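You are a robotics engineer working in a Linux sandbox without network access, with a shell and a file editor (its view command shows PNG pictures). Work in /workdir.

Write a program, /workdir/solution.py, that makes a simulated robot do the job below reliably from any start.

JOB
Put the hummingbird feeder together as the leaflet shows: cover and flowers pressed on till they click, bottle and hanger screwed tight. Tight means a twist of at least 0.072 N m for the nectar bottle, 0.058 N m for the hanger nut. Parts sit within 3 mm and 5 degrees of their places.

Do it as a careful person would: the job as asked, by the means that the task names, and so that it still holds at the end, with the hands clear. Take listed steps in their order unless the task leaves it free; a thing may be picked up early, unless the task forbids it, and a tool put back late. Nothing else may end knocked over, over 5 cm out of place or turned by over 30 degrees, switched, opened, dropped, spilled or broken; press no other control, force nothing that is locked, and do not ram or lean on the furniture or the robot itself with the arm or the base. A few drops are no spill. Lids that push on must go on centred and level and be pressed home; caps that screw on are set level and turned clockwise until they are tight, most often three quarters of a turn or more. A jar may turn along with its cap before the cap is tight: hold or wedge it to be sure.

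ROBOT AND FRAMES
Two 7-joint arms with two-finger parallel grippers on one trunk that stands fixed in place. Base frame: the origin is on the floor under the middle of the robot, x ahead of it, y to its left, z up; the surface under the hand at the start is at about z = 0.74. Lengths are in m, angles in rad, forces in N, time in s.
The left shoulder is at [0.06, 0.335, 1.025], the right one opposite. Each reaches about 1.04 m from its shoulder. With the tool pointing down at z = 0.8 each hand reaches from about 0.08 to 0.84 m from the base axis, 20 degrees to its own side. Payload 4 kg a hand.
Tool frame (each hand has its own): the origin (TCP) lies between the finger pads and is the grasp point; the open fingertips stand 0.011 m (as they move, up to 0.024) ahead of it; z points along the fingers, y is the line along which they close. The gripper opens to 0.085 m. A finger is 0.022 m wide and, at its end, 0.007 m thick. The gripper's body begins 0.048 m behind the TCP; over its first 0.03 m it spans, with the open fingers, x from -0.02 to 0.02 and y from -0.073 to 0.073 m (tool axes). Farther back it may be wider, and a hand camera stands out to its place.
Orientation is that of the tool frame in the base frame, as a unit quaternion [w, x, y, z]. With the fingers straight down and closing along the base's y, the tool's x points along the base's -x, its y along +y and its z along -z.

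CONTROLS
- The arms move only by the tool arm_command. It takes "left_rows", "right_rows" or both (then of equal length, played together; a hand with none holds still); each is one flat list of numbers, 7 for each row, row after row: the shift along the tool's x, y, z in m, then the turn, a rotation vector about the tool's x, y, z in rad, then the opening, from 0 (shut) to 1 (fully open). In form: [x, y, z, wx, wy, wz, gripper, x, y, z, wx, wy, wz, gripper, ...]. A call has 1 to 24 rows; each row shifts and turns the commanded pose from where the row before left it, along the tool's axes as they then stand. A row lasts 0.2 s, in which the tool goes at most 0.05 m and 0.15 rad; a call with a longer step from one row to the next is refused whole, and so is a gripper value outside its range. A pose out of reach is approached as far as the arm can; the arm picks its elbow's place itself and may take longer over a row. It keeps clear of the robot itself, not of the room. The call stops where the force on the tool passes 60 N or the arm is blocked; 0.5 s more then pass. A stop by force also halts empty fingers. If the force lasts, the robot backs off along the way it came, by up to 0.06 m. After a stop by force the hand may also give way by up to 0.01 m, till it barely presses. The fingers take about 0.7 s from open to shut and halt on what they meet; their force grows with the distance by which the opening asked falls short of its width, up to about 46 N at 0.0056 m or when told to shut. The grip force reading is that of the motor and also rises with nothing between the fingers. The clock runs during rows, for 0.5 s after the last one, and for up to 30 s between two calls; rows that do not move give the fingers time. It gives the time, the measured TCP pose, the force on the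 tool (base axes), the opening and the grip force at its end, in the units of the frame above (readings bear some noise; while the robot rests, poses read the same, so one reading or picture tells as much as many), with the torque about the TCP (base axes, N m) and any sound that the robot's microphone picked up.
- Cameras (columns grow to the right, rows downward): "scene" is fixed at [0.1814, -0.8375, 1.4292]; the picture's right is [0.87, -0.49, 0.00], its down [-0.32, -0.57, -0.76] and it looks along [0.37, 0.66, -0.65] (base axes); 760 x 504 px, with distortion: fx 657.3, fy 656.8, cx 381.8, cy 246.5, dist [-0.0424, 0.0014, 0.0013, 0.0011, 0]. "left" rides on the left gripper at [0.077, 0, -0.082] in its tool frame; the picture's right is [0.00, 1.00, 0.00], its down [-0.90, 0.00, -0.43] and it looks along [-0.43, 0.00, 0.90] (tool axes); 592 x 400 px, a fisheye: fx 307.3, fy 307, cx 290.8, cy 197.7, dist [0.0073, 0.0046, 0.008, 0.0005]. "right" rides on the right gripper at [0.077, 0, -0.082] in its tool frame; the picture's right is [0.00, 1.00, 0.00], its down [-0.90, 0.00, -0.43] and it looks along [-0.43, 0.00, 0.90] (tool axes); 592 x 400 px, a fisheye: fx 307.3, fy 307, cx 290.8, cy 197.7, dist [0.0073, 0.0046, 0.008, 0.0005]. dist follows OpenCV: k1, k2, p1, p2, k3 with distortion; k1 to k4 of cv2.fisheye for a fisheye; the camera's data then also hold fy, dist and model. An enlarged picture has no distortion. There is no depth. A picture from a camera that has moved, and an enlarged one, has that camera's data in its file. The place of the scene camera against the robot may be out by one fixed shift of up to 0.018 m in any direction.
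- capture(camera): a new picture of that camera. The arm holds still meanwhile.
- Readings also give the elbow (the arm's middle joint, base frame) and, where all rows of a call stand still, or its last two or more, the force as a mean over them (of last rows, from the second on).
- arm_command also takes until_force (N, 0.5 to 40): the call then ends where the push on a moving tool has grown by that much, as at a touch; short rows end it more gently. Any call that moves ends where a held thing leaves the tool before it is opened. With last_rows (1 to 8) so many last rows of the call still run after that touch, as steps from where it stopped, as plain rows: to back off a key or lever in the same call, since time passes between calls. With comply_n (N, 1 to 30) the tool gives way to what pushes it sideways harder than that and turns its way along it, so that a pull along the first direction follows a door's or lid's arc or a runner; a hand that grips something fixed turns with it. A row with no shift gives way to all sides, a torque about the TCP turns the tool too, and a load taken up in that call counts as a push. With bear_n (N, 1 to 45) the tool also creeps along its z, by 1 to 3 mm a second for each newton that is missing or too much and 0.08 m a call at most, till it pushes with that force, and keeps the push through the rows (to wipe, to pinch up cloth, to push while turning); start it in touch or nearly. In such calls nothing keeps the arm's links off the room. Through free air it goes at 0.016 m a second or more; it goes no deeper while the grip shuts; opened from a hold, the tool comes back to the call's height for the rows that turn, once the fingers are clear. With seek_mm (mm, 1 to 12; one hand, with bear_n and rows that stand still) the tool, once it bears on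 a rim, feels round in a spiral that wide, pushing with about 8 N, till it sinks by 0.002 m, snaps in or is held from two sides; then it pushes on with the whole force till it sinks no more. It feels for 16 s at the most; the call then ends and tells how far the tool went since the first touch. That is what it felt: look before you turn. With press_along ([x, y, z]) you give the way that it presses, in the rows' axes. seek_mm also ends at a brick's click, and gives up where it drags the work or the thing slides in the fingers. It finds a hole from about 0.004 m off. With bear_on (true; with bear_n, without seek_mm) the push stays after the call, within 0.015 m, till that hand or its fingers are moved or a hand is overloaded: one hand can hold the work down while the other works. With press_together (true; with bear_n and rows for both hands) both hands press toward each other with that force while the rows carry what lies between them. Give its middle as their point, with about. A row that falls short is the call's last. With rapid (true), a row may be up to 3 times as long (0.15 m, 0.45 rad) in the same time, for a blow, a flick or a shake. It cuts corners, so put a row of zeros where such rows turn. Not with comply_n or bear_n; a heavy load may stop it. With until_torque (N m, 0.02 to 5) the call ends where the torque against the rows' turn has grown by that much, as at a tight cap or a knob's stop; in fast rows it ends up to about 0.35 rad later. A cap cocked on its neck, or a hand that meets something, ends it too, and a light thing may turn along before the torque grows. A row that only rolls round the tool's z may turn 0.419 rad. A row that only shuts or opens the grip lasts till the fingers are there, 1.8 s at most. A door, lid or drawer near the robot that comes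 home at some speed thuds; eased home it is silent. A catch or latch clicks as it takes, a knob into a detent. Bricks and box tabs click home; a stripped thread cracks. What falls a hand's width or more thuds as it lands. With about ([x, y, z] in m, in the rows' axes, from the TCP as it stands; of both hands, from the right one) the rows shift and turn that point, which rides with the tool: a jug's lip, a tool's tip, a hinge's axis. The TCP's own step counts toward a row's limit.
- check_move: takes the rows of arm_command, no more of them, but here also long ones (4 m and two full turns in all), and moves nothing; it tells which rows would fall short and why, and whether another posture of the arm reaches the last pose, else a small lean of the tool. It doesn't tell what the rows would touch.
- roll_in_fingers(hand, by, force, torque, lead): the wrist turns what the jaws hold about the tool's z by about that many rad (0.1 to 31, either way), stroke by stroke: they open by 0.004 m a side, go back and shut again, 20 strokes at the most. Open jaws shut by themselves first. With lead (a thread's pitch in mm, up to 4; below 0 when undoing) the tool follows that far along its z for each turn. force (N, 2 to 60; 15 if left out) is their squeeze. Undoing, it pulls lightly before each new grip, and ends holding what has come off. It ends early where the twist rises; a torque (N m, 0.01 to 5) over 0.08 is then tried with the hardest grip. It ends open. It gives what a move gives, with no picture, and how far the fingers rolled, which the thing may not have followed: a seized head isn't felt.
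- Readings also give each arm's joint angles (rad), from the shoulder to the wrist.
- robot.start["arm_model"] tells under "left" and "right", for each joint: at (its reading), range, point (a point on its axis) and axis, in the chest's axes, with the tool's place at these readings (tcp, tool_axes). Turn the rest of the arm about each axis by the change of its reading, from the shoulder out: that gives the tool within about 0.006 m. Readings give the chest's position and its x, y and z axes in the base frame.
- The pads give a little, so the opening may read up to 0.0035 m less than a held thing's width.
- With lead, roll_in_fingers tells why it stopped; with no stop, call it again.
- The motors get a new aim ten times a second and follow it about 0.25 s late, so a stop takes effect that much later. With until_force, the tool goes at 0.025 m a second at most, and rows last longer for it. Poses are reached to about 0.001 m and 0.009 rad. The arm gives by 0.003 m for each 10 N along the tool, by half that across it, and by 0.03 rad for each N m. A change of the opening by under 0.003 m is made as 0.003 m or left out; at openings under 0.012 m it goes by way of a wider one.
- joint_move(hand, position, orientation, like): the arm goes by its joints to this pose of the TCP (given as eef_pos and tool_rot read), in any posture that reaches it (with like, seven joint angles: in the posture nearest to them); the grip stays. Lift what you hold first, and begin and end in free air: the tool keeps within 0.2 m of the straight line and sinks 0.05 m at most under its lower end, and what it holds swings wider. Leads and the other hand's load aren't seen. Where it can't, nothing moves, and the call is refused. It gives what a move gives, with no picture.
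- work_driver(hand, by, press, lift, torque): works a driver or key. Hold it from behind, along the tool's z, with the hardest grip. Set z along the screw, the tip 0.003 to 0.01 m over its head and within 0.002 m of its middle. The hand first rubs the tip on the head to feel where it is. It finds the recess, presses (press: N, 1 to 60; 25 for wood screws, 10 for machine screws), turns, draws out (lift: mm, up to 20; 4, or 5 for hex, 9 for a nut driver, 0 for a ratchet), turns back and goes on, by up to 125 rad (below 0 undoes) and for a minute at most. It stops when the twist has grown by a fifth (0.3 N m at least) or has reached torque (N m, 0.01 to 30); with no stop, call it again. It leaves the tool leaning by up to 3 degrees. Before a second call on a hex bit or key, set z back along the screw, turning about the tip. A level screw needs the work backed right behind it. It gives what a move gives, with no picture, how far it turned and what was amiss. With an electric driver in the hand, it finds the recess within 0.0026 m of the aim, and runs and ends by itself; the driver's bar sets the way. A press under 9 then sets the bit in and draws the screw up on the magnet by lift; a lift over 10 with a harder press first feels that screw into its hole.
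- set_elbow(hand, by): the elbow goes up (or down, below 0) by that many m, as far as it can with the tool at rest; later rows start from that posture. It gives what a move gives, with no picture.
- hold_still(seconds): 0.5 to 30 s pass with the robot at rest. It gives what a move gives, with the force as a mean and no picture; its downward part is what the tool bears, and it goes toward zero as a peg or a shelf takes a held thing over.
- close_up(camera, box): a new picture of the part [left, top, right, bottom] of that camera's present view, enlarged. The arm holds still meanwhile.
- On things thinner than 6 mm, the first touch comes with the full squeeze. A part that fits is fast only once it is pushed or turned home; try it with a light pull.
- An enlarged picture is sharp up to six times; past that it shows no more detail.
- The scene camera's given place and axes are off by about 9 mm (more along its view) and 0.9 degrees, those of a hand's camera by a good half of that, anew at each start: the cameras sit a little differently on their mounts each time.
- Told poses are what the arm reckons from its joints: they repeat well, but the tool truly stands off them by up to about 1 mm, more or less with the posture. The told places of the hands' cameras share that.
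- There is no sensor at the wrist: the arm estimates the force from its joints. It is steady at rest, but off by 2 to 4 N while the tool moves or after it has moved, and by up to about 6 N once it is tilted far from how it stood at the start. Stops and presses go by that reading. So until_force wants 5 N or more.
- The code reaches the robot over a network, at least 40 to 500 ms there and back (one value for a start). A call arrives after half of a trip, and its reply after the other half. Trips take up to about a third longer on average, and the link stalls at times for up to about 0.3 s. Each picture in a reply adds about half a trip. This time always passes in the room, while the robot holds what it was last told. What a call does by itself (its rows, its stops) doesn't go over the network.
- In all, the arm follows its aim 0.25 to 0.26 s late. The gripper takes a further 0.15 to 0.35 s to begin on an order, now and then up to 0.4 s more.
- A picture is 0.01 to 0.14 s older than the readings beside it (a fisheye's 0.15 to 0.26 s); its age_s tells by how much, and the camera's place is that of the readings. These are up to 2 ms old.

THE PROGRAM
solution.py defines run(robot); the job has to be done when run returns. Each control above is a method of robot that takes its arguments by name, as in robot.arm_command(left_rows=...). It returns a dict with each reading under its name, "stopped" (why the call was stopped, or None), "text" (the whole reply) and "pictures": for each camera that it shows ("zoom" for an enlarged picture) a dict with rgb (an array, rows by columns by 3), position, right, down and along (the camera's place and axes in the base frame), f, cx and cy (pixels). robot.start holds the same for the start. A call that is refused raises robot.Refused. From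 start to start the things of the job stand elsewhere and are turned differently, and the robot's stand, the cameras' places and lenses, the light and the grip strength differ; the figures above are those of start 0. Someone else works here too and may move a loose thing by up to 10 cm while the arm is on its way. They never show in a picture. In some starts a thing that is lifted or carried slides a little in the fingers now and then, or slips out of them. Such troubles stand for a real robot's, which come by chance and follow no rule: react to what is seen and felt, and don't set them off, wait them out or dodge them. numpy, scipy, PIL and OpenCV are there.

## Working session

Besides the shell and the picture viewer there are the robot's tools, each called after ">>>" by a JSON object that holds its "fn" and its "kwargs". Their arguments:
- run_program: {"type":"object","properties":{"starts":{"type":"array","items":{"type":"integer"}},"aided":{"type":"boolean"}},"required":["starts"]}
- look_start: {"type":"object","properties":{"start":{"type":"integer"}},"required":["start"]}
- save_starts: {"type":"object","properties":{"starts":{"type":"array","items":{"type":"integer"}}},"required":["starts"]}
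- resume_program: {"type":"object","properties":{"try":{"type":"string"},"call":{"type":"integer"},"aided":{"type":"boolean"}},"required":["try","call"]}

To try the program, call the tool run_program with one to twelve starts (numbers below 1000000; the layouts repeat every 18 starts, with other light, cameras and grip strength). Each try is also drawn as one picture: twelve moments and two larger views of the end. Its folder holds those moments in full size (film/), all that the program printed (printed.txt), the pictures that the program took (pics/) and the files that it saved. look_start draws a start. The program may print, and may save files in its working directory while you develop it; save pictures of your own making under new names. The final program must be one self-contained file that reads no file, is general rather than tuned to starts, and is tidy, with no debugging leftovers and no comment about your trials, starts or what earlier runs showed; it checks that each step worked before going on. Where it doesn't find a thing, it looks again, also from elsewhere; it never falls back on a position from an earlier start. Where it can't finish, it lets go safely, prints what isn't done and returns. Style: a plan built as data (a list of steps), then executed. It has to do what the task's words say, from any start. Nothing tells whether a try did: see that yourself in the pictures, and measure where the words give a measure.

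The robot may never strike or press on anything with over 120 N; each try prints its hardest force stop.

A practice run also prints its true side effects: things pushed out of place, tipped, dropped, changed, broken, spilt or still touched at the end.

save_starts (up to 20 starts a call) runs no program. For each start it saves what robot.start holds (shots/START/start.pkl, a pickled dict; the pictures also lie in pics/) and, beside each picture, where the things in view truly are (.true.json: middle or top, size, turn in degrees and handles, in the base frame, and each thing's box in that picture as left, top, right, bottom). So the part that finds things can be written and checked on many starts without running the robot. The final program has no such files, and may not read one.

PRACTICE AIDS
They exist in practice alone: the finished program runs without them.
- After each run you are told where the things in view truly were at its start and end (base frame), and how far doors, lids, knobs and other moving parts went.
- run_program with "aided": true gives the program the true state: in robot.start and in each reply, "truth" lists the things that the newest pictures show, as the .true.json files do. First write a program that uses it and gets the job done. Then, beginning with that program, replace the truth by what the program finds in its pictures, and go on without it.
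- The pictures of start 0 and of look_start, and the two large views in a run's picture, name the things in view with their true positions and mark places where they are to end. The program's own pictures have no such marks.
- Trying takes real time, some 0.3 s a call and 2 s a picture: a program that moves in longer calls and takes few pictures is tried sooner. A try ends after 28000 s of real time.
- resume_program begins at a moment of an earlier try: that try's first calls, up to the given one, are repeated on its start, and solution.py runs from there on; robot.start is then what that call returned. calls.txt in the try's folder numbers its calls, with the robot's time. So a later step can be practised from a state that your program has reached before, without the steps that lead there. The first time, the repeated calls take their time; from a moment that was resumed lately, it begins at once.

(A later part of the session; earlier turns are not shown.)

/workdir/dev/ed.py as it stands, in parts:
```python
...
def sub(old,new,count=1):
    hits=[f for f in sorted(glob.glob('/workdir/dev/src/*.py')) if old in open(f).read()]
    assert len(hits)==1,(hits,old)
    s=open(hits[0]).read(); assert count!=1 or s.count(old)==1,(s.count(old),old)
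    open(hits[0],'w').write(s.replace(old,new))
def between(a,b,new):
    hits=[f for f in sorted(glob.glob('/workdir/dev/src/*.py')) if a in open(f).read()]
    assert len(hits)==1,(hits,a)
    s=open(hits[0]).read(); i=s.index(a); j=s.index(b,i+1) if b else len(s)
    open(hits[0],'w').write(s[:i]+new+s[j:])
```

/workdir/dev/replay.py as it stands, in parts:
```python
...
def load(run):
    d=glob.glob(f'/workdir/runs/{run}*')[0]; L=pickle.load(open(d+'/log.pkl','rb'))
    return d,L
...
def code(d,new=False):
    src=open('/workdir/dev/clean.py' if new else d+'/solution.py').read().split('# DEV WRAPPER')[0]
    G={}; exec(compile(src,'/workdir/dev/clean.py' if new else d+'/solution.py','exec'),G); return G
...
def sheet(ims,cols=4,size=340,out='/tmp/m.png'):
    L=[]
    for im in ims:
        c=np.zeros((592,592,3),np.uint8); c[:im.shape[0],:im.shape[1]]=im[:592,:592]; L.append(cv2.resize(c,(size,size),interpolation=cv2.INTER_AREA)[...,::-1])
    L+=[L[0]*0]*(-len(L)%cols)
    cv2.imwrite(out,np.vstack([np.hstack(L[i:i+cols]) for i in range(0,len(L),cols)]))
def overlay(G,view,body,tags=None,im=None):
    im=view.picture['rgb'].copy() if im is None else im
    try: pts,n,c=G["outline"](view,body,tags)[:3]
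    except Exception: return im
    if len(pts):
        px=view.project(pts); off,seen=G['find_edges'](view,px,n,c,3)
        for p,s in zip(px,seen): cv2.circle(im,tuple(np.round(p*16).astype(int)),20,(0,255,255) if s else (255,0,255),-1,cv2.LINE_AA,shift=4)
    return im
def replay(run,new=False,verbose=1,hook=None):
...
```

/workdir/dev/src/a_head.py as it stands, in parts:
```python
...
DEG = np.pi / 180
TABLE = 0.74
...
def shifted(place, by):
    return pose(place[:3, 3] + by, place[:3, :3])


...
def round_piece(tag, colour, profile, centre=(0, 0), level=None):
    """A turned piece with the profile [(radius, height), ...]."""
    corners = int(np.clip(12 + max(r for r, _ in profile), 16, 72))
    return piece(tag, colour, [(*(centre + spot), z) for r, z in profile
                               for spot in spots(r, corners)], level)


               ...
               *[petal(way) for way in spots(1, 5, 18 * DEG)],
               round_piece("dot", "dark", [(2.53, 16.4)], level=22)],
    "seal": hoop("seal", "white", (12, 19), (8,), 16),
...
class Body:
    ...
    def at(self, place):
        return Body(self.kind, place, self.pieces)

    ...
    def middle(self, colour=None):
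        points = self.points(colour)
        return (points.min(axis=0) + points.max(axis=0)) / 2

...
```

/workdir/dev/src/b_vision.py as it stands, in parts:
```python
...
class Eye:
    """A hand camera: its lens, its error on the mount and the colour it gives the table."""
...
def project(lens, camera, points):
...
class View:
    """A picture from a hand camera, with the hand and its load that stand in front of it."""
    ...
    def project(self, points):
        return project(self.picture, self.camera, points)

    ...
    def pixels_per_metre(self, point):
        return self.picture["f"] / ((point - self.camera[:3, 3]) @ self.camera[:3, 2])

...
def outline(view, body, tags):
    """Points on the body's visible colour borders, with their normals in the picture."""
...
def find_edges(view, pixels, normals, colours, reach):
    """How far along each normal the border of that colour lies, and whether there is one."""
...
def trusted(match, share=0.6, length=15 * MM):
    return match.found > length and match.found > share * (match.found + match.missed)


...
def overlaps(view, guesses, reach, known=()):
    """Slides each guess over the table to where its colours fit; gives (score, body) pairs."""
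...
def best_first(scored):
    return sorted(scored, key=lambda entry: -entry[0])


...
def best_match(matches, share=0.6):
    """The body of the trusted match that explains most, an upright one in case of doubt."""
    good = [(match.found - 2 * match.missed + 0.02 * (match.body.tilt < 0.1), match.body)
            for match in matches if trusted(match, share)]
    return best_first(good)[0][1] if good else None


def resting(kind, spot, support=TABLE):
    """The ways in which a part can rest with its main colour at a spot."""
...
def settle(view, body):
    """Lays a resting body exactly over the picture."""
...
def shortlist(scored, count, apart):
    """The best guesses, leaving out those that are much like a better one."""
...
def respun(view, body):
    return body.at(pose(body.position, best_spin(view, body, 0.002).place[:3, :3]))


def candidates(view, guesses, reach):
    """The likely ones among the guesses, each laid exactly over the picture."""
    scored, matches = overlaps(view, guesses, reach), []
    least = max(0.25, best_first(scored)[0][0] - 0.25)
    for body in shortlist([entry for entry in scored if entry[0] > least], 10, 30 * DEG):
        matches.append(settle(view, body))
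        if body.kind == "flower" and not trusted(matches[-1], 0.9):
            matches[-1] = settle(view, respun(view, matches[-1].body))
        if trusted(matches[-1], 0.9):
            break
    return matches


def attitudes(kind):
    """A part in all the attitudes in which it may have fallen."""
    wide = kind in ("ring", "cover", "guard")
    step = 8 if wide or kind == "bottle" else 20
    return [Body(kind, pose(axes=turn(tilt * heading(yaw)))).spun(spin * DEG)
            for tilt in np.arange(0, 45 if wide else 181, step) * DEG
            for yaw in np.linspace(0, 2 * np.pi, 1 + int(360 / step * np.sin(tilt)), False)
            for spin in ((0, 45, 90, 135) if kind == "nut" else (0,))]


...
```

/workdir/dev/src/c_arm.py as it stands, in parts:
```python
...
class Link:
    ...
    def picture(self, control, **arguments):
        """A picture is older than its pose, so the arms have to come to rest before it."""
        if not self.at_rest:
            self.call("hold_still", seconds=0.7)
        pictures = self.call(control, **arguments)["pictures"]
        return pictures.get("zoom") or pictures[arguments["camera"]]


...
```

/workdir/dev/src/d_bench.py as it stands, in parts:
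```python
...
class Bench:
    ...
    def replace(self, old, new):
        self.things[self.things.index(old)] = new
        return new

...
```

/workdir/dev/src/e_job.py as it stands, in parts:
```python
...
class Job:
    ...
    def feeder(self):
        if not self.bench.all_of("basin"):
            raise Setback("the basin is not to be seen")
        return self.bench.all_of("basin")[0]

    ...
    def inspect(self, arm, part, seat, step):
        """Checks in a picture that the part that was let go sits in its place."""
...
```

```bash
cd /workdir/dev; cat src/e_job.py; cat /tmp/a.py; cat build.sh; cat inject.py; cat replay.py
```

```text
# -------------------------------------------------------------------------------- the job

class Job:
    """Works through the plan. The basin grows into the feeder as parts are joined to it."""

    def __init__(self, robot):
        self.bench = Bench(robot)
        self.steps = list(PLAN)

    @property
    def feeder(self):
        if not self.bench.all_of("basin"):
            raise Setback("the basin is not to be seen")
        return self.bench.all_of("basin")[0]

    def work(self):
        setbacks, surveyed = 0, False
        while self.steps and setbacks < ATTEMPTS:
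            step = self.steps[0]
            try:
                if not surveyed:
                    self.take_stock(step)
                    surveyed = True
                getattr(self, step.action)(step)
                self.steps.pop(0)
                setbacks = self.bench.link.clicks = 0
            except Setback as setback:
                print(f"{step.kind}: {setback}")
                setbacks, surveyed = setbacks + 1, False

    def clear_hands(self):
        """Sets down what the hands hold and takes them home."""
        bench = self.bench
        for arm in sorted(bench.arms, key=lambda arm: -arm.tool[2, 3]):
            if arm.load:
                try:
                    bench.put_down(arm, bench.free_places(arm.held, [arm]))
                except NoWay:
                    bench.lower(arm)
            elif arm.opening < arm.width + MM:
                arm.set_opening(min(arm.width + 0.012, FULL_OPENING))
            bench.park(arm)

    def take_stock(self, step):
        """Finds all that is still needed; the first time, the cameras are calibrated as well."""
        bench = self.bench
        if bench.things:
            self.clear_hands()
        for arm in bench.arms:
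            arm.swing_home()
        wanted = Counter([later.kind for later in self.steps] + ["holder"]) | Counter(["basin"])
        kept = [] if step.action == "site" else [self.find_feeder()]
        bench.things = bench.all_of("leaflet")[-4:] + kept
        sightings = bench.survey(wanted)
        for arm in bench.arms:
            if not arm.eye.calibrated:
                bench.calibrate(arm)
                for body, view in sightings.items():
                    if view.eye is arm.eye and body in bench.things:
                        guesses = resting(body.kind, body.middle(COLOURS[body.kind]))
                        bench.replace(body, best_match(candidates(view, guesses, 0.015)) or body)
        for kind in bench.missing(wanted):
            if kind == step.kind and step.seat:
                hints = [Body(kind, pose(self.seat_point(seat, step.seat)))
                         for seat in self.seats(step)]
                bench.search(kind, self.seat_point((0, 0), step.seat), 0.075, hints)
            for spot in bench.leads(kind):
                if kind in bench.missing(wanted):
                    bench.search(kind, spot, 0.04)

    def find_feeder(self):
        """Finds the partly built feeder again, where it stood or else near that place."""
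        bench, feeder = self.bench, self.feeder
        for slants in ((20, 10), (40, 30)):
            arm = bench.look_from(feeder.position, (0.42, 0.5), slants, bench.arms)
            view = arm.zoom(feeder.points(), 0.11)
            seen = best_match([settle(view, best_spin(view, best_spin(view, feeder, 0.11), 0.02)),
                               settle(view, feeder)], 0.3)
            if seen:
                return bench.replace(feeder, seen)
        raise Setback("the feeder is not to be seen")

    def site(self, step):
        """Shifts the basin if the ring has no room round it or no hand can work over it."""
        bench, basin = self.bench, self.feeder
        rings = bench.all_of("ring")

        def hands(spot, room, margin):
            free = room > 0.092 + margin and all(
                norm(spot - ring.position) > 0.158 + margin for ring in rings)
            return free * sum(arm.serves(spot, 0.655 - margin) for arm in bench.arms)

        others = bench.columns(without=[basin, *rings])
        if not hands(basin.position, gaps(basin.position[None], others)[0].min(initial=1), 0):
            scored = [(0.02 * hands(spot, room, 0.004) - norm(spot - basin.position), spot)
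                      for spot, room in bench.open_spots([basin, *rings]) if hands(spot, room, 0.004)]
            if not scored:
                raise Setback("there is no room for the feeder")
            arm = bench.pick(basin)
            bench.locate(arm, bench.put_down(arm, [spot for _, spot in best_first(scored)[:6]]))

    def rest(self, step):
        """Lets a part down to where it rests by its own weight."""
        part, seat = self.in_seat(step)
        if part:
            return self.join(part, seat, step)
        arm, seat = self.bring(step)
        self.inspect(arm, self.bench.release(arm), seat, step)

    def snap(self, step):
        """Presses a part in, harder and harder, till it has clicked."""
        bench = self.bench
        part, seat = self.in_seat(step)
        if part and bench.link.clicks > 0:
            return self.join(part, seat, step)
        arm, seat = (bench.pick(part), seat) if part else self.bring(step)
        try:
            for force in (12, 18, 26, 35, 45):
                if bench.link.clicks < 1:
                    arm.press(force)
            if arm.reading("contact_force")[2] > 5:
                arm.press(2)
        finally:
            part = arm.load and bench.release(arm)
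        if bench.link.clicks < 1:
            raise Setback(f"the {step.kind} does not click")
        self.inspect(arm, part, seat, step)

    def tamp(self, step):
        """Drops the seal into the collar, pushes it down with the fingertips and feels it there."""
        bench, seat = self.bench, (0, 0)
        if any(norm(part.position - self.seat_point(seat, step.seat)) > 0.024
               for part in bench.all_of(step.kind)):
            bench.release(self.bring(step)[0], 0.025)
        over = self.seat_point(seat, step.clear + 15) + fingertip(TAMPING) * UP
        arm = bench.approach([Option(0, arm, pose(over, downward(yaw)))
                              for arm in bench.arms for yaw in YAWS],
                             bench.arms[0].points(TAMPING), opening=TAMPING).arm
        arm.centre(over)
        top = arm.aim
        arm.move(shifted(top, (step.seat - step.clear - 10) * MM * UP), until_force=6, pace=0.005)
        arm.press(12)
        thickness = arm.tool[2, 3] - fingertip(TAMPING) - self.seat_point(seat, step.seat)[2]
        arm.move(top)
        seal = Body(step.kind, np.eye(4))
        if abs(thickness - seal.points()[:, 2].max()) > 2.5 * MM:
            raise Setback(f"the {step.kind} is not felt in its place")
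        bench.things = [body for body in bench.things if body.kind != step.kind]
        self.join(seal, seat, step)

    def screw(self, step):
        """Sets a part on its thread and turns it tight."""
        bench = self.bench
        part, seat = self.in_seat(step)
        arm, seat = (bench.pick(part, to_screw=True), seat) if part else self.bring(step)
        try:
            self.tighten(arm, step)
        finally:
            part = arm.load and bench.release(arm)
        dragged = (part.position - self.feeder.position) * [1, 1, 0]
        bench.replace(self.feeder, self.feeder.at(shifted(self.feeder.place, dragged)))
        self.inspect(arm, part, seat, step)

    def in_seat(self, step):
        """A part that a setback has left in a seat, and that seat; None for both if there is none."""
        for part, seat in itertools.product(self.bench.all_of(step.kind), self.seats(step)):
            offset = part.position - self.seat_point(seat, step.entered + 1)
            if norm(offset[:2]) < 4 * MM and offset[2] < 0 and part.tilt < 8 * DEG:
                return part, seat
        return None, None

    def bring(self, step):
        """Takes the nearest part to a seat. Gives the arm, which still holds it, and the seat.

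        A part that is not held upright, or not by a hand that reaches the seat, is passed to the
        other hand or set down and taken anew.
        """
        bench, site = self.bench, self.feeder.position
        workers = [arm for arm in bench.arms if arm.serves(site)] or [
            min(bench.arms, key=lambda arm: norm(site - arm.shoulder))]
        if not bench.all_of(step.kind):
            raise Setback(f"no {step.kind} is to be seen")
        part = min(bench.all_of(step.kind), key=lambda body: norm(body.position - site))
        for _ in range(5):
            sideways = grip_for(part).floor is None
            arm = bench.pick(part, [bench.other(arm) for arm in workers] if sideways else workers)
            bench.draw_out(arm)
            if arm.grip.floor is None:
                arm = bench.hand_over(arm, self.feeder)
            if angle(arm.load.axis, -UP) < 26 * DEG:
                with suppress(NoWay):
                    return arm, self.insert(arm, step)
            part = bench.put_down(arm, bench.free_places(arm.held, workers))
        raise Setback(f"the {step.kind} cannot be brought to its seat")

    def seats(self, step):
        return self.feeder.centres("hole") if step.kind == "flower" else [(0, 0)]

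    def seat_point(self, seat, height):
        point = apply(self.feeder.place, np.array([*seat, 0]))
        return np.array([*point[:2], TABLE + height * MM])

    @staticmethod
    def height(arm):
        """The height of the load's foot over the table, in mm."""
        return (arm.held.position[2] - TABLE) / MM

    def insert(self, arm, step):
        """Lowers the load onto its seat till it touches. Gives the seat."""
        bench = self.bench
        lowest = step.clear + 3 if step.action == "tamp" else step.seat
        options = []
        for seat, yaw in itertools.product(self.seats(step), YAWS):
            stage = holding(arm.load, yaw, self.seat_point(seat, step.clear + 25))
            point = self.seat_point(seat, lowest)
            poses = stroke(holding(arm.load, yaw, point), point, 5 if step.action == "screw" else 1)
            options.append(Option(0, arm, shifted(stage, step.aside * MM * heading(yaw)),
                                  poses + [backed(poses[-1], 0.05)], (seat, yaw)))
        hand = hand_shape(arm.grip.opening * MM, arm.grip.width * MM)
        choice = bench.approach(options, np.vstack([piece.points for piece in hand]), room=0.004)
        seat, yaw = choice.detail
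        for feel in (False, True):
            self.measure(arm, step)
            over = self.seat_point(seat, step.clear + 5)
            arm.move(holding(arm.load, yaw, over + 0.02 * UP), holding(arm.load, yaw, over), pace=0.02)
            arm.centre(over)
            arm.move(shifted(arm.aim, (step.seat - step.clear - 10) * MM * UP), until_force=6,
                     pace=0.005)
            if feel and self.height(arm) > step.entered:
                arm.press(12, seek_mm=4)
            if self.height(arm) < step.entered:
                return seat
            arm.move(shifted(arm.aim, (choice.stage - arm.aim)[2, 3] * UP), choice.stage)
        raise Setback(f"the {step.kind} does not go in")

    def measure(self, arm, step):
        """Measures the load in the fingers and the feeder under it in one picture."""
        feeder = self.feeder
        guide = feeder.only(lambda piece: piece.tag in step.guide)
        view, held = arm.zoom(np.vstack([arm.held.points(), guide.points()]), 0.01), arm.held
        pivot = backed(view.tool, arm.grip.past * MM - fingertip(arm.width))
        held = best_match([follow(view, held, (4, 1, 4, 1, 3, 8), pivot)], 0.45)
        if held is None:
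            raise Setback(f"the {step.kind} has shifted in the fingers")
        arm.load = held.at(inv(view.tool) @ held.place)
        view.screens.append(held)
        match = align([view], feeder, (5, 5, 0.1, 0.02, 0.02, 3), feeder.place, step.guide,
                      (8, 4, 2, 1, 0.8))
        if not trusted(match, 0.5):
            raise Setback("the feeder is no longer where it was")
        self.bench.replace(feeder, match.body)

    def tighten(self, arm, step):
        """Turns by half turns, bearing down on the feeder, till the part is down and tight."""
        arc, push, stalls = stroke(arm.aim, arm.held.position, 24), 10, 0
        for _ in range(14):
            before = self.height(arm)
            arm.move(*arc[1:], bear_n=push)
            sunk, home = before - self.height(arm), self.height(arm) < step.seat + 2.5
            tight = home and arm.twist() > 1.5 * step.twist
            arm.press(1)
            if tight:
                return
            if sunk < 0.25:
                push, stalls = push + 2, stalls + 1
            if stalls > 5:
                break
            arm.set_opening(arm.grip.opening * MM)
            arc = [shifted(tool, -sunk * MM * UP) for tool in arc]
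            arm.move(*arc[-2::-1])
            arm.close(arm.grip, step.kind)
        raise Setback(f"the {step.kind} does not screw down")

    def inspect(self, arm, part, seat, step):
        """Checks in a picture that the part that was let go sits in its place."""
        if step.action == "screw":
            dragged = (part.position - self.feeder.position) * [1, 1, 0]
            self.bench.replace(self.feeder, self.feeder.at(shifted(self.feeder.place, dragged)))
        seated = self.seated(part, seat, step)
        view = arm.zoom(seated.points(), 0.012)
        match = align([view], seated.joined(self.feeder, "behind"), (4, 4, 0.1, 0.1, 0.1, 5),
                      seated.place, {piece.tag for piece in part.pieces}, (8, 5, 2.5, 1.2, 0.8))
        if not trusted(match, 0.3) or norm(match.body.position - seated.position) > 6 * MM:
            raise Setback(f"the {step.kind} is not in its place")
        self.join(part.at(match.body.place), seat, step)

    def seated(self, part, seat, step):
        return part.at(pose(self.seat_point(seat, step.seat),
                            turn(swing(part.axis, UP)) @ part.place[:3, :3]))

    def join(self, part, seat, step):
        if part in self.bench.things:
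            self.bench.things.remove(part)
        self.bench.replace(self.feeder, self.feeder.joined(self.seated(part, seat, step)))


def run(robot):
    job = Job(robot)
    job.work()
    try:
        job.clear_hands()
    except Setback as setback:
        print(f"while clearing the hands: {setback}")
    if job.steps:
        print("Not done:", ", ".join(step.kind for step in job.steps))
    else:
        print("The feeder is together.")
exec(open('/workdir/dev/replay.py').read().split("if __name__")[0])
G=code('',True); globals().update({k:v for k,v in G.items() if k[0]!='_' and k not in('load','code','calls','show')})
D=pickle.load(open('/tmp/flowers.pkl','rb'))
for d in D:
    eye=Eye(d['picture']); eye.mount=d['mount']; eye.wood=d['wood']; eye.calibrated=True
    v=View(d['picture'],eye,0.085); t=d['t']; c=np.array(t['centre']); t0=time.time()
    M=candidates(v,resting('flower',c+[0.003,0.002,0])+resting('nut',c),0.03); b=best_match(M)
    print(d['name'],t['tilt'],'->',b and (b.kind,round(np.degrees(b.tilt)),np.round((apply(b.place,np.array([0,0,.0112]))-c)*1e3,1)),[(round(np.degrees(m.body.tilt)),round(m.found*1e3),round(m.missed*1e3)) for m in M][:5],'%.1fs'%(time.time()-t0))
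#!/bin/bash
cd /workdir; cat dev/src/[a-e]_*.py > dev/clean.py
if [ "$1" = clean ]; then cp dev/clean.py solution.py; else cat dev/clean.py dev/wrap.py $1 > solution.py; fi
python -c "import ast;ast.parse(open('solution.py').read())" && wc -l solution.py

# DEV: drops the load in mid carry
import sys as _sys
_rng=np.random.default_rng(); _move=Arm.move; _left=dict(DROPS)
def _mv(self,*poses,**kw):
    f=_sys._getframe(1)
    if self.load and f.f_code.co_name=='approach' and f.f_back.f_code.co_name in WHERE and _left.get(self.load.kind,0)>0 and _rng.random()<CHANCE:
        rows=self.rows(poses,0.048,0.145); k=int(len(rows)*_rng.uniform(*SPAN)); _left[self.load.kind]-=1
        rows=rows[:k+2]
        for r in rows[max(0,k-1):]: r[6]=min(1,(self.grip.opening*MM)/FULL_OPENING)
        while rows: self.send('arm_command',rows[:24]); rows=rows[24:]
        kind=self.load.kind; self.aim=self.tool; self.load=None; self.opening=self.grip.opening*MM
        self.link.call('hold_still',seconds=2)
        raise Setback('INJECTED drop at %s'%np.round(self.tool[:3,3],2))
    return _move(self,*poses,**kw)
Arm.move=_mv
"""usage: exec this; then rp=Replay(run_dir); the run's own code is loaded unless new=True"""
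import sys,pickle,time,json,glob,copy
import numpy as np, cv2
np.set_printoptions(precision=4, suppress=True, linewidth=160)
class End(BaseException): pass
def load(run):
    d=glob.glob(f'/workdir/runs/{run}*')[0]; L=pickle.load(open(d+'/log.pkl','rb'))
    return d,L
def unpack(r):
    q=dict(r); q['pictures']={c:{k:(cv2.imdecode(v,1) if k=='rgb' and v.ndim<3 else v) for k,v in p.items()} for c,p in r.get('pictures',{}).items()}; return q
class Replay:
    class Refused(Exception): pass
    def __init__(s,L,loose=False): s.L=L; s.i=0; s.start=L[0][2]; s.last=s.start; s.loose=loose
    def __getattr__(s,name):
        def f(**kw):
            if s.i+1>=len(s.L): raise End('log ends')
            n,k,r=s.L[s.i+1]
            if n!=name:
                raise End(f'diverged at {s.i+1}: {name} vs {n}')
            s.i+=1
            if isinstance(r,str): raise s.Refused(r)
            s.last=unpack(r); return s.last
        return f
def code(d,new=False):
    src=open('/workdir/dev/clean.py' if new else d+'/solution.py').read().split('# DEV WRAPPER')[0]
    G={}; exec(compile(src,'/workdir/dev/clean.py' if new else d+'/solution.py','exec'),G); return G
KIND={'feeder basin':'basin','perch ring':'ring','bottle seal':'seal','rain guard':'guard','ant moat':'moat','basin cover':'cover','feeder flower':'flower','hanger nut':'nut','nectar bottle':'bottle','flower holder':'holder','leaflet':'leaflet'}
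CZ={'basin':14,'ring':7.3,'seal':4,'guard':17,'moat':9.8,'cover':15.8,'flower':11.2,'nut':19.7,'bottle':82,'holder':9}
def sheet(ims,cols=4,size=340,out='/tmp/m.png'):
    L=[]
    for im in ims:
        c=np.zeros((592,592,3),np.uint8); c[:im.shape[0],:im.shape[1]]=im[:592,:592]; L.append(cv2.resize(c,(size,size),interpolation=cv2.INTER_AREA)[...,::-1])
    L+=[L[0]*0]*(-len(L)%cols)
    cv2.imwrite(out,np.vstack([np.hstack(L[i:i+cols]) for i in range(0,len(L),cols)]))
def overlay(G,view,body,tags=None,im=None):
    im=view.picture['rgb'].copy() if im is None else im
    try: pts,n,c=G["outline"](view,body,tags)[:3]
    except Exception: return im
    if len(pts):
        px=view.project(pts); off,seen=G['find_edges'](view,px,n,c,3)
        for p,s in zip(px,seen): cv2.circle(im,tuple(np.round(p*16).astype(int)),20,(0,255,255) if s else (255,0,255),-1,cv2.LINE_AA,shift=4)
    return im
def replay(run,new=False,verbose=1,hook=None):
    d,L=load(run); G=code(d,new); rp=Replay(L); ims={}; ev=[]
    al=G['align']
    def align(views,body,slack,pivot=None,tags=None,*a,**k):
        m=al(views,body,slack,pivot,tags,*a,**k); b=m.body; who=sys._getframe(1).f_code.co_name
        k_=1
        while who in('settle','recognise','follow','recognise_astray','<listcomp>'): k_+=1; who=sys._getframe(k_).f_code.co_name
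        n=getattr(views[-1],'n',rp.i); err=None; tt=''
        T=[t for t in (L[n][2].get('truth') or []) if KIND.get(t['name'])==b.kind]
        c=G['apply'](b.place,np.array([0,0,CZ.get(b.kind,0)/1000]))
        if T:
            t=min(T,key=lambda t:np.linalg.norm(t['centre']-c)); err=(c-t['centre'])*1000; tt=f"err {np.round(err,1)} tilt {t['tilt']}"
        mv=(b.position-body.position)*1000
        if who=='measure' and tags is None: mv=mv@views[0].tool[:3,:3]
        line=f"{n} {who} {b.kind} {np.round(b.position,3)} tilt {np.degrees(b.tilt):.1f} moved {np.round(mv,1)} fit {m.found*1000:.0f}/{m.missed*1000:.0f} {tt}"
        ev.append(dict(n=n,who=who,kind=b.kind,err=err,m=m,line=line,views=views,tags=tags,body=body,slack=slack,pivot=pivot))
        if verbose>1 or verbose and who in('measure','locate','inspect','calibrate','find_feeder'): print(line)
        return m
    G['align']=align
    vi=G['View'].__init__
    def init(s,*a,**k): vi(s,*a,**k); s.n=rp.i
    G['View'].__init__=init
    G['print']=lambda *a:print(f'>>> [{rp.i}]',*a)
    if hook: hook(G,rp)
    try: G['run'](rp)
    except End as e: print(e)
    return G,L,ev
def show(G,L,ev,ns,cols=4,size=380):
    ims=[]
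    for n in ns:
        p=list(unpack(L[n][2])['pictures'].values())[0]; im=p['rgb'].copy()
        for e in ev:
            for v in e['views']:
                if v.n==n:
                    sc=v.screens; 
                    if e['tags'] is None: v.screens=sc[:1]
                    overlay(G,v,e['m'].body,e['tags'],im); v.screens=sc
        cv2.putText(im,str(n),(8,30),0,1,(255,255,255),2); ims.append(im)
    sheet(ims,cols,size)
def calls(L,a=0,b=None,name=None):
    for i,(n,k,r) in list(enumerate(L))[a:b]:
        if isinstance(r,str): print(i,n,'REFUSED',r[:150]); continue
        if n=='hold_still' and k['seconds']==0.7 or n=='check_move' and 'every' in r['text']: continue
        h='left' if 'left_rows' in k or k.get('hand')=='left' or k.get('camera')=='left' else 'right'
        o=' '.join(f'{x[:7]}={y}' for x,y in k.items() if 'rows' not in x and x not in('press_along','position','orientation','like','box','about','hand'))
        if h+'_eef_pos' in r:
            st=(r['stopped'] or ''); st='touch' if 'as much as' in st else st.split('):')[-1][:60]
            print(i,n[:4] if n!='arm_command' else '',h[0],len(k.get(h+'_rows',[]))//7,o,*np.round(np.array(r[h+'_eef_pos'])*1000,1),'F',*np.round(r[h+'_contact_force']).astype(int),'w',round(r[h+'_gripper_width']*1000,1),st,r.get('heard',''))
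        else: print(i,n,h[0],r['text'][:110] if n=='check_move' else '',*([(t['centre'],t['tilt']) for t in r.get('truth') or [] if KIND.get(t['name'])==name] if name else []))
if __name__=='__main__':
    G,L,ev=replay(sys.argv[1],verbose=int(sys.argv[2]) if len(sys.argv)>2 else 1)
```

```bash
cd /workdir/dev; cat ed.py; cat > /tmp/e.py <<'EOF'
exec(open('/workdir/dev/ed.py').read())
between('def candidates(', 'def attitudes(', '''def candidates(view, guesses, reach):
    """The likely ones among the guesses, each laid exactly over the picture, upright ones first."""
    scored, matches = overlaps(view, guesses, reach), []
    likely = [entry for entry in scored if entry[0] > max(0.25, best_first(scored)[0][0] - 0.25)]
    for tilt in sorted({round(body.tilt, 2) for _, body in likely}):
        alike = [entry for entry in likely if round(entry[1].tilt, 2) == tilt]
        for body in shortlist(alike, 4, 30 * DEG):
            matches.append(settle(view, body))
            if body.kind == "flower" and not trusted(matches[-1], 0.9):
                matches[-1] = settle(view, respun(view, matches[-1].body))
        if any(trusted(match, 0.85) for match in matches):
            break
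    return matches


''')
sub('''        dragged = (part.position - self.feeder.position) * [1, 1, 0]
        bench.replace(self.feeder, self.feeder.at(shifted(self.feeder.place, dragged)))
        self.inspect(arm, part, seat, step)

    def in_seat''','''        self.inspect(arm, part, seat, step)

    def in_seat''')
EOF
python /tmp/e.py; ./build.sh; python /tmp/a.py
```

```text
import glob
def sub(old,new,count=1):
    hits=[f for f in sorted(glob.glob('/workdir/dev/src/*.py')) if old in open(f).read()]
    assert len(hits)==1,(hits,old)
    s=open(hits[0]).read(); assert count!=1 or s.count(old)==1,(s.count(old),old)
    open(hits[0],'w').write(s.replace(old,new))
def between(a,b,new):
    hits=[f for f in sorted(glob.glob('/workdir/dev/src/*.py')) if a in open(f).read()]
    assert len(hits)==1,(hits,a)
    s=open(hits[0]).read(); i=s.index(a); j=s.index(b,i+1) if b else len(s)
    open(hits[0],'w').write(s[:i]+new+s[j:])
1763 solution.py
028_start5:7 0 -> ('flower', 0, array([-0.8,  0.2,  0.2])) [(0, 117, 12), (0, 32, 135)] 0.3s
028_start5:8 0 -> ('flower', 0, array([-1.2, -0.3,  0.2])) [(0, 113, 10), (0, 46, 106)] 0.2s
028_start5:21 0 -> ('flower', 0, array([-0.6, -1.5,  0.2])) [(0, 113, 5), (0, 35, 126)] 0.2s
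028_start5:28 0 -> ('flower', 0, array([-0.9,  1.3,  0.2])) [(0, 147, 22), (0, 28, 194)] 0.3s
028_start5:279 180 -> ('flower', 108, array([ 3.6, 11.8,  2.2])) [(0, 75, 80), (0, 56, 142), (61, 89, 57), (46, 100, 51), (63, 78, 74)] 0.7s
028_start5:309 180 -> ('flower', 108, array([ 3.9, 11.7,  2.2])) [(0, 74, 83), (0, 64, 134), (65, 89, 56), (46, 105, 46), (41, 111, 41)] 0.7s
028_start10:7 0 -> ('flower', 0, array([-1. , -1.6,  0.2])) [(0, 124, 10), (0, 34, 140)] 0.2s
028_start10:8 0 -> ('flower', 0, array([-0.9, -1.2,  0.2])) [(0, 114, 9), (0, 33, 109)] 0.2s
028_start10:23 0 -> ('flower', 0, array([-1. , -2. ,  0.2])) [(0, 124, 12), (0, 22, 164)] 0.3s
028_start10:26 43 -> ('flower', 43, array([-0.2, -1.6, -1.2])) [(0, 65, 52), (0, 63, 44), (46, 85, 21), (43, 99, 15), (62, 73, 33)] 0.5s
028_start10:241 0 -> ('flower', 0, array([-0.7, -2.2,  0.2])) [(0, 127, 9), (0, 31, 152)] 0.2s
028_start10:243 43 -> ('flower', 43, array([ 0.1, -1.7, -1.1])) [(0, 57, 62), (0, 57, 51), (45, 86, 19), (62, 77, 31), (43, 98, 15)] 0.5s
028_start10:295 43 -> ('flower', 43, array([ 0. , -1.6, -1. ])) [(0, 62, 55), (0, 55, 51), (46, 84, 23), (43, 98, 14), (63, 73, 35)] 0.5s
028_start10:325 43 -> ('flower', 43, array([ 0.1, -1.6, -1. ])) [(0, 65, 52), (0, 56, 49), (43, 98, 14), (45, 85, 20), (62, 73, 33)] 0.5s
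028_start6:10 0 -> ('flower', 0, array([0.8, 0.7, 0.2])) [(0, 139, 5)] 0.2s
028_start6:11 0 -> ('flower', 0, array([0.4, 0.7, 0.2])) [(0, 109, 6), (0, 38, 98)] 0.2s
027_start4:24 0 -> ('flower', 0, array([ 0.1, -0.8,  0.2])) [(0, 137, 9)] 0.2s
027_start4:25 0 -> ('flower', 0, array([-0.6, -0.2,  0.2])) [(0, 134, 11), (0, 39, 152)] 0.3s
027_start4:26 0 -> ('flower', 0, array([ 0. , -0.4,  0.2])) [(0, 124, 13), (0, 44, 184)] 0.2s
027_start4:27 0 -> ('flower', 0, array([ 0. , -1. ,  0.2])) [(0, 114, 12), (0, 34, 158)] 0.3s
027_start4:128 0 -> ('flower', 0, array([-0.1, -0.6,  0.2])) [(0, 132, 11)] 0.2s
027_start4:129 0 -> ('flower', 0, array([-0.6, -0.1,  0.2])) [(0, 140, 9), (0, 40, 153)] 0.3s
027_start4:130 0 -> ('flower', 0, array([-0.1, -0.3,  0.2])) [(0, 125, 12), (0, 45, 132)] 0.2s
027_start4:131 0 -> ('flower', 0, array([ 0.1, -0.8,  0.2])) [(0, 117, 10), (0, 34, 164)] 0.2s
```

```bash
cd /workdir/dev; cat > /tmp/b.py <<'EOF'
exec(open('/workdir/dev/replay.py').read().split("if __name__")[0])
G=code('',True); globals().update({k:v for k,v in G.items() if k[0]!='_' and k not in('load','code','calls','show')})
D=pickle.load(open('/tmp/flowers.pkl','rb')); ims=[]
for d in D[4:6]:
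    eye=Eye(d['picture']); eye.mount=d['mount']; eye.wood=d['wood']; eye.calibrated=True
    v=View(d['picture'],eye,0.085); t=d['t']; c=np.array(t['centre']); print(t)
    M=candidates(v,resting('flower',c+[0.003,0.002,0]),0.03)
    print([(round(np.degrees(m.body.tilt)),round(m.found*1e3),round(m.missed*1e3),round((m.body.bottom-TABLE)*1e3,1)) for m in M])
    ims+= [d['picture']['rgb'], overlay(G,v,best_match(M)), overlay(G,v,max([m for m in M if m.body.tilt>3],key=lambda m:m.found).body)]
sheet(ims,3,480)
EOF
python /tmp/b.py
```

```text
{'name': 'feeder flower', 'centre': [0.317, -0.107, 0.751], 'size': [0.024, 0.023, 0.022], 'yaw': 158.0, 'tilt': 180, 'foot_top_z': [0.74, 0.763]}
[(0, 75, 80, np.float64(0.0)), (61, 89, 57, np.float64(-0.5)), (46, 100, 51, np.float64(-2.8)), (63, 78, 74, np.float64(-0.1)), (42, 106, 44, np.float64(-1.1)), (87, 108, 37, np.float64(-0.2)), (109, 82, 44, np.float64(-3.2)), (108, 104, 24, np.float64(-2.1)), (107, 83, 43, np.float64(-3.7)), (180, 93, 34, np.float64(0.0))]
{'name': 'feeder flower', 'centre': [0.317, -0.107, 0.751], 'size': [0.024, 0.023, 0.022], 'yaw': 158.0, 'tilt': 180, 'foot_top_z': [0.74, 0.763]}
[(0, 74, 83, np.float64(0.0)), (65, 89, 56, np.float64(-0.2)), (46, 105, 46, np.float64(-2.6)), (41, 111, 41, np.float64(-1.4)), (47, 86, 67, np.float64(-0.7)), (86, 111, 36, np.float64(0.7)), (108, 105, 22, np.float64(-2.0)), (105, 107, 34, np.float64(-3.3)), (108, 89, 39, np.float64(-1.8)), (180, 94, 36, np.float64(0.0))]
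```

View /tmp/m.png

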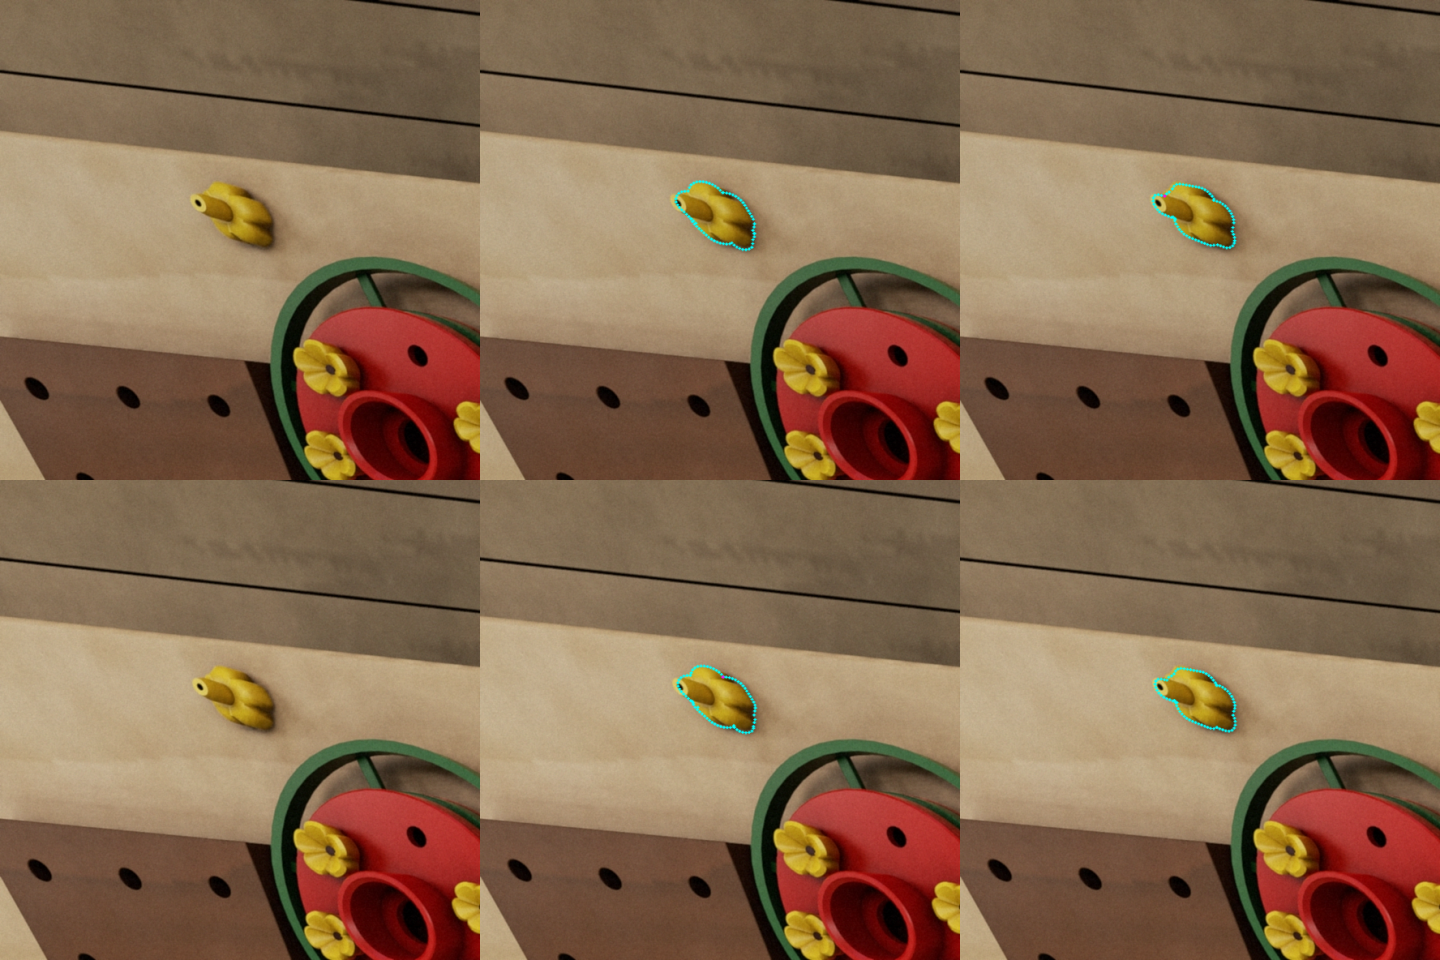

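```bash
cd /workdir/dev; cat > /tmp/e.py <<'EOF'
exec(open('/workdir/dev/ed.py').read())
sub('''               round_piece("dot", "dark", [(2.53, 16.4)], level=22)],''','''               round_piece("dot", "dark", [(2.53, 16.4)], level=22),
               round_piece("bore", "dark", [(1.9, 0)])],''')
sub('''    """The body of the trusted match that explains most, an upright one in case of doubt."""
    good = [(match.found - 2 * match.missed + 0.02 * (match.body.tilt < 0.1), match.body)''','''    """The body of the trusted match that explains most, a level one in case of doubt."""
    good = [(match.found - 2 * match.missed + 0.025 * (np.sin(match.body.tilt) < 0.1), match.body)''')
sub('''    for tilt in sorted({round(body.tilt, 2) for _, body in likely}):''','''    for tilt in sorted({round(body.tilt, 2) for _, body in likely}, key=np.sin):''')
sub('''each laid exactly over the picture, upright ones first."""''','''each laid exactly over the picture, level ones first."""''')
EOF
python /tmp/e.py; ./build.sh; python /tmp/a.py | cut -c1-170 | sed -n '1,12p'; python /tmp/b.py | cut -c1-400
```

```text
1764 solution.py
028_start5:7 0 -> ('flower', 0, array([-0.8,  0.3,  0.2])) [(0, 121, 12), (0, 32, 135)] 0.2s
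028_start5:8 0 -> ('flower', 0, array([-1.1, -0.3,  0.2])) [(0, 120, 10), (0, 46, 106)] 0.2s
028_start5:21 0 -> ('flower', 0, array([-0.6, -1.4,  0.2])) [(0, 108, 14), (0, 35, 126)] 0.3s
028_start5:28 0 -> ('flower', 0, array([-1. ,  1.4,  0.2])) [(0, 134, 35), (0, 28, 194), (180, 67, 79), (86, 120, 19), (84, 127, 22)] 0.5s
028_start5:279 180 -> ('flower', 107, array([ 3.7, 11.7,  2.2])) [(0, 76, 76), (0, 56, 142), (180, 96, 51), (55, 86, 63), (46, 98, 54)] 0.7s
028_start5:309 180 -> ('flower', 87, array([-0.8,  2.7,  1.1])) [(0, 74, 77), (0, 64, 134), (180, 99, 45), (60, 96, 51), (47, 106, 50)] 0.7s
028_start10:7 0 -> ('flower', 0, array([-1. , -1.6,  0.2])) [(0, 123, 14), (0, 34, 140)] 0.3s
028_start10:8 0 -> ('flower', 0, array([-0.9, -1.2,  0.2])) [(0, 114, 8), (0, 33, 109)] 0.2s
028_start10:23 0 -> ('flower', 0, array([-1. , -2. ,  0.2])) [(0, 124, 12), (0, 22, 164)] 0.2s
028_start10:26 43 -> ('flower', 44, array([-0.2, -1.6, -1. ])) [(0, 65, 52), (0, 48, 60), (180, 52, 47), (46, 83, 23), (44, 100, 12)] 0.5s
028_start10:241 0 -> ('flower', 0, array([-0.7, -2.2,  0.2])) [(0, 127, 12), (0, 31, 152)] 0.2s
028_start10:243 43 -> ('flower', 43, array([ 0.1, -1.7, -1. ])) [(0, 57, 62), (0, 55, 51), (180, 56, 44), (45, 85, 21), (62, 75, 34)] 0.5s
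{'name': 'feeder flower', 'centre': [0.317, -0.107, 0.751], 'size': [0.024, 0.023, 0.022], 'yaw': 158.0, 'tilt': 180, 'foot_top_z': [0.74, 0.763]}
[(0, 76, 76, np.float64(0.0)), (180, 96, 51, np.float64(0.0)), (55, 86, 63, np.float64(-0.8)), (46, 98, 54, np.float64(-2.0)), (65, 84, 61, np.float64(-0.3)), (42, 105, 49, np.float64(-1.0)), (93, 81, 63, np.float64(-1.2)), (88, 106, 39, np.float64(-0.2)), (107, 107, 37, np.float64(-2.0)), (105, 87, 53, np.float64(-2.9))]
{'name': 'feeder flower', 'centre': [0.317, -0.107, 0.751], 'size': [0.024, 0.023, 0.022], 'yaw': 158.0, 'tilt': 180, 'foot_top_z': [0.74, 0.763]}
[(0, 74, 77, np.float64(-0.0)), (180, 99, 45, np.float64(0.0)), (60, 96, 51, np.float64(-0.6)), (47, 106, 50, np.float64(-2.6)), (42, 106, 46, np.float64(-0.9)), (49, 80, 65, np.float64(-1.0)), (108, 107, 33, np.float64(-2.0)), (87, 111, 34, np.float64(0.1)), (104, 105, 48, np.float64(-3.2)), (109, 95, 48, np.float64(-2.1))]
```

```bash
cd /workdir/dev; cat > /tmp/b.py <<'EOF'
exec(open('/workdir/dev/replay.py').read().split("if __name__")[0])
G=code('',True); globals().update({k:v for k,v in G.items() if k[0]!='_' and k not in('load','code','calls','show')})
D=pickle.load(open('/tmp/flowers.pkl','rb')); ims=[]
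def big(v,b,z=4):
    c=v.project(b.middle()); x0,y0=(c-74).astype(int); im=cv2.resize(v.picture['rgb'][y0:y0+148,x0:x0+148],None,fx=z,fy=z,interpolation=cv2.INTER_CUBIC)
    pts,n,col=outline(v,b,None); px=v.project(pts); s=v.pixels_per_metre(b.middle()); off,seen=find_edges(v,px,n,col,3)
    for p,o,k in zip(px,off,seen):
        cv2.circle(im,tuple(((p-[x0,y0]+0.5)*z).astype(int)),3,(0,255,255) if k and abs(o)/s<.00075 else (255,0,0) if k else (255,0,255),-1)
    return im
for i in (4,3,0):
    d=D[i]
    eye=Eye(d['picture']); eye.mount=d['mount']; eye.wood=d['wood']; eye.calibrated=True
    v=View(d['picture'],eye,0.085); t=d['t']; c=np.array(t['centre'])
    M=candidates(v,resting('flower',c+[0.003,0.002,0]),0.03)
    b=max([m for m in M if abs(m.body.tilt-np.radians(t['tilt']))<.1],key=lambda m:m.found).body
    print(v.pixels_per_metre(c)/1000)
    ims+=[big(v,b)]
sheet(ims,3,500)
EOF
python /tmp/b.py
```

```text
2.3583862563843248
1.2535281061042534
2.308437062320575
```

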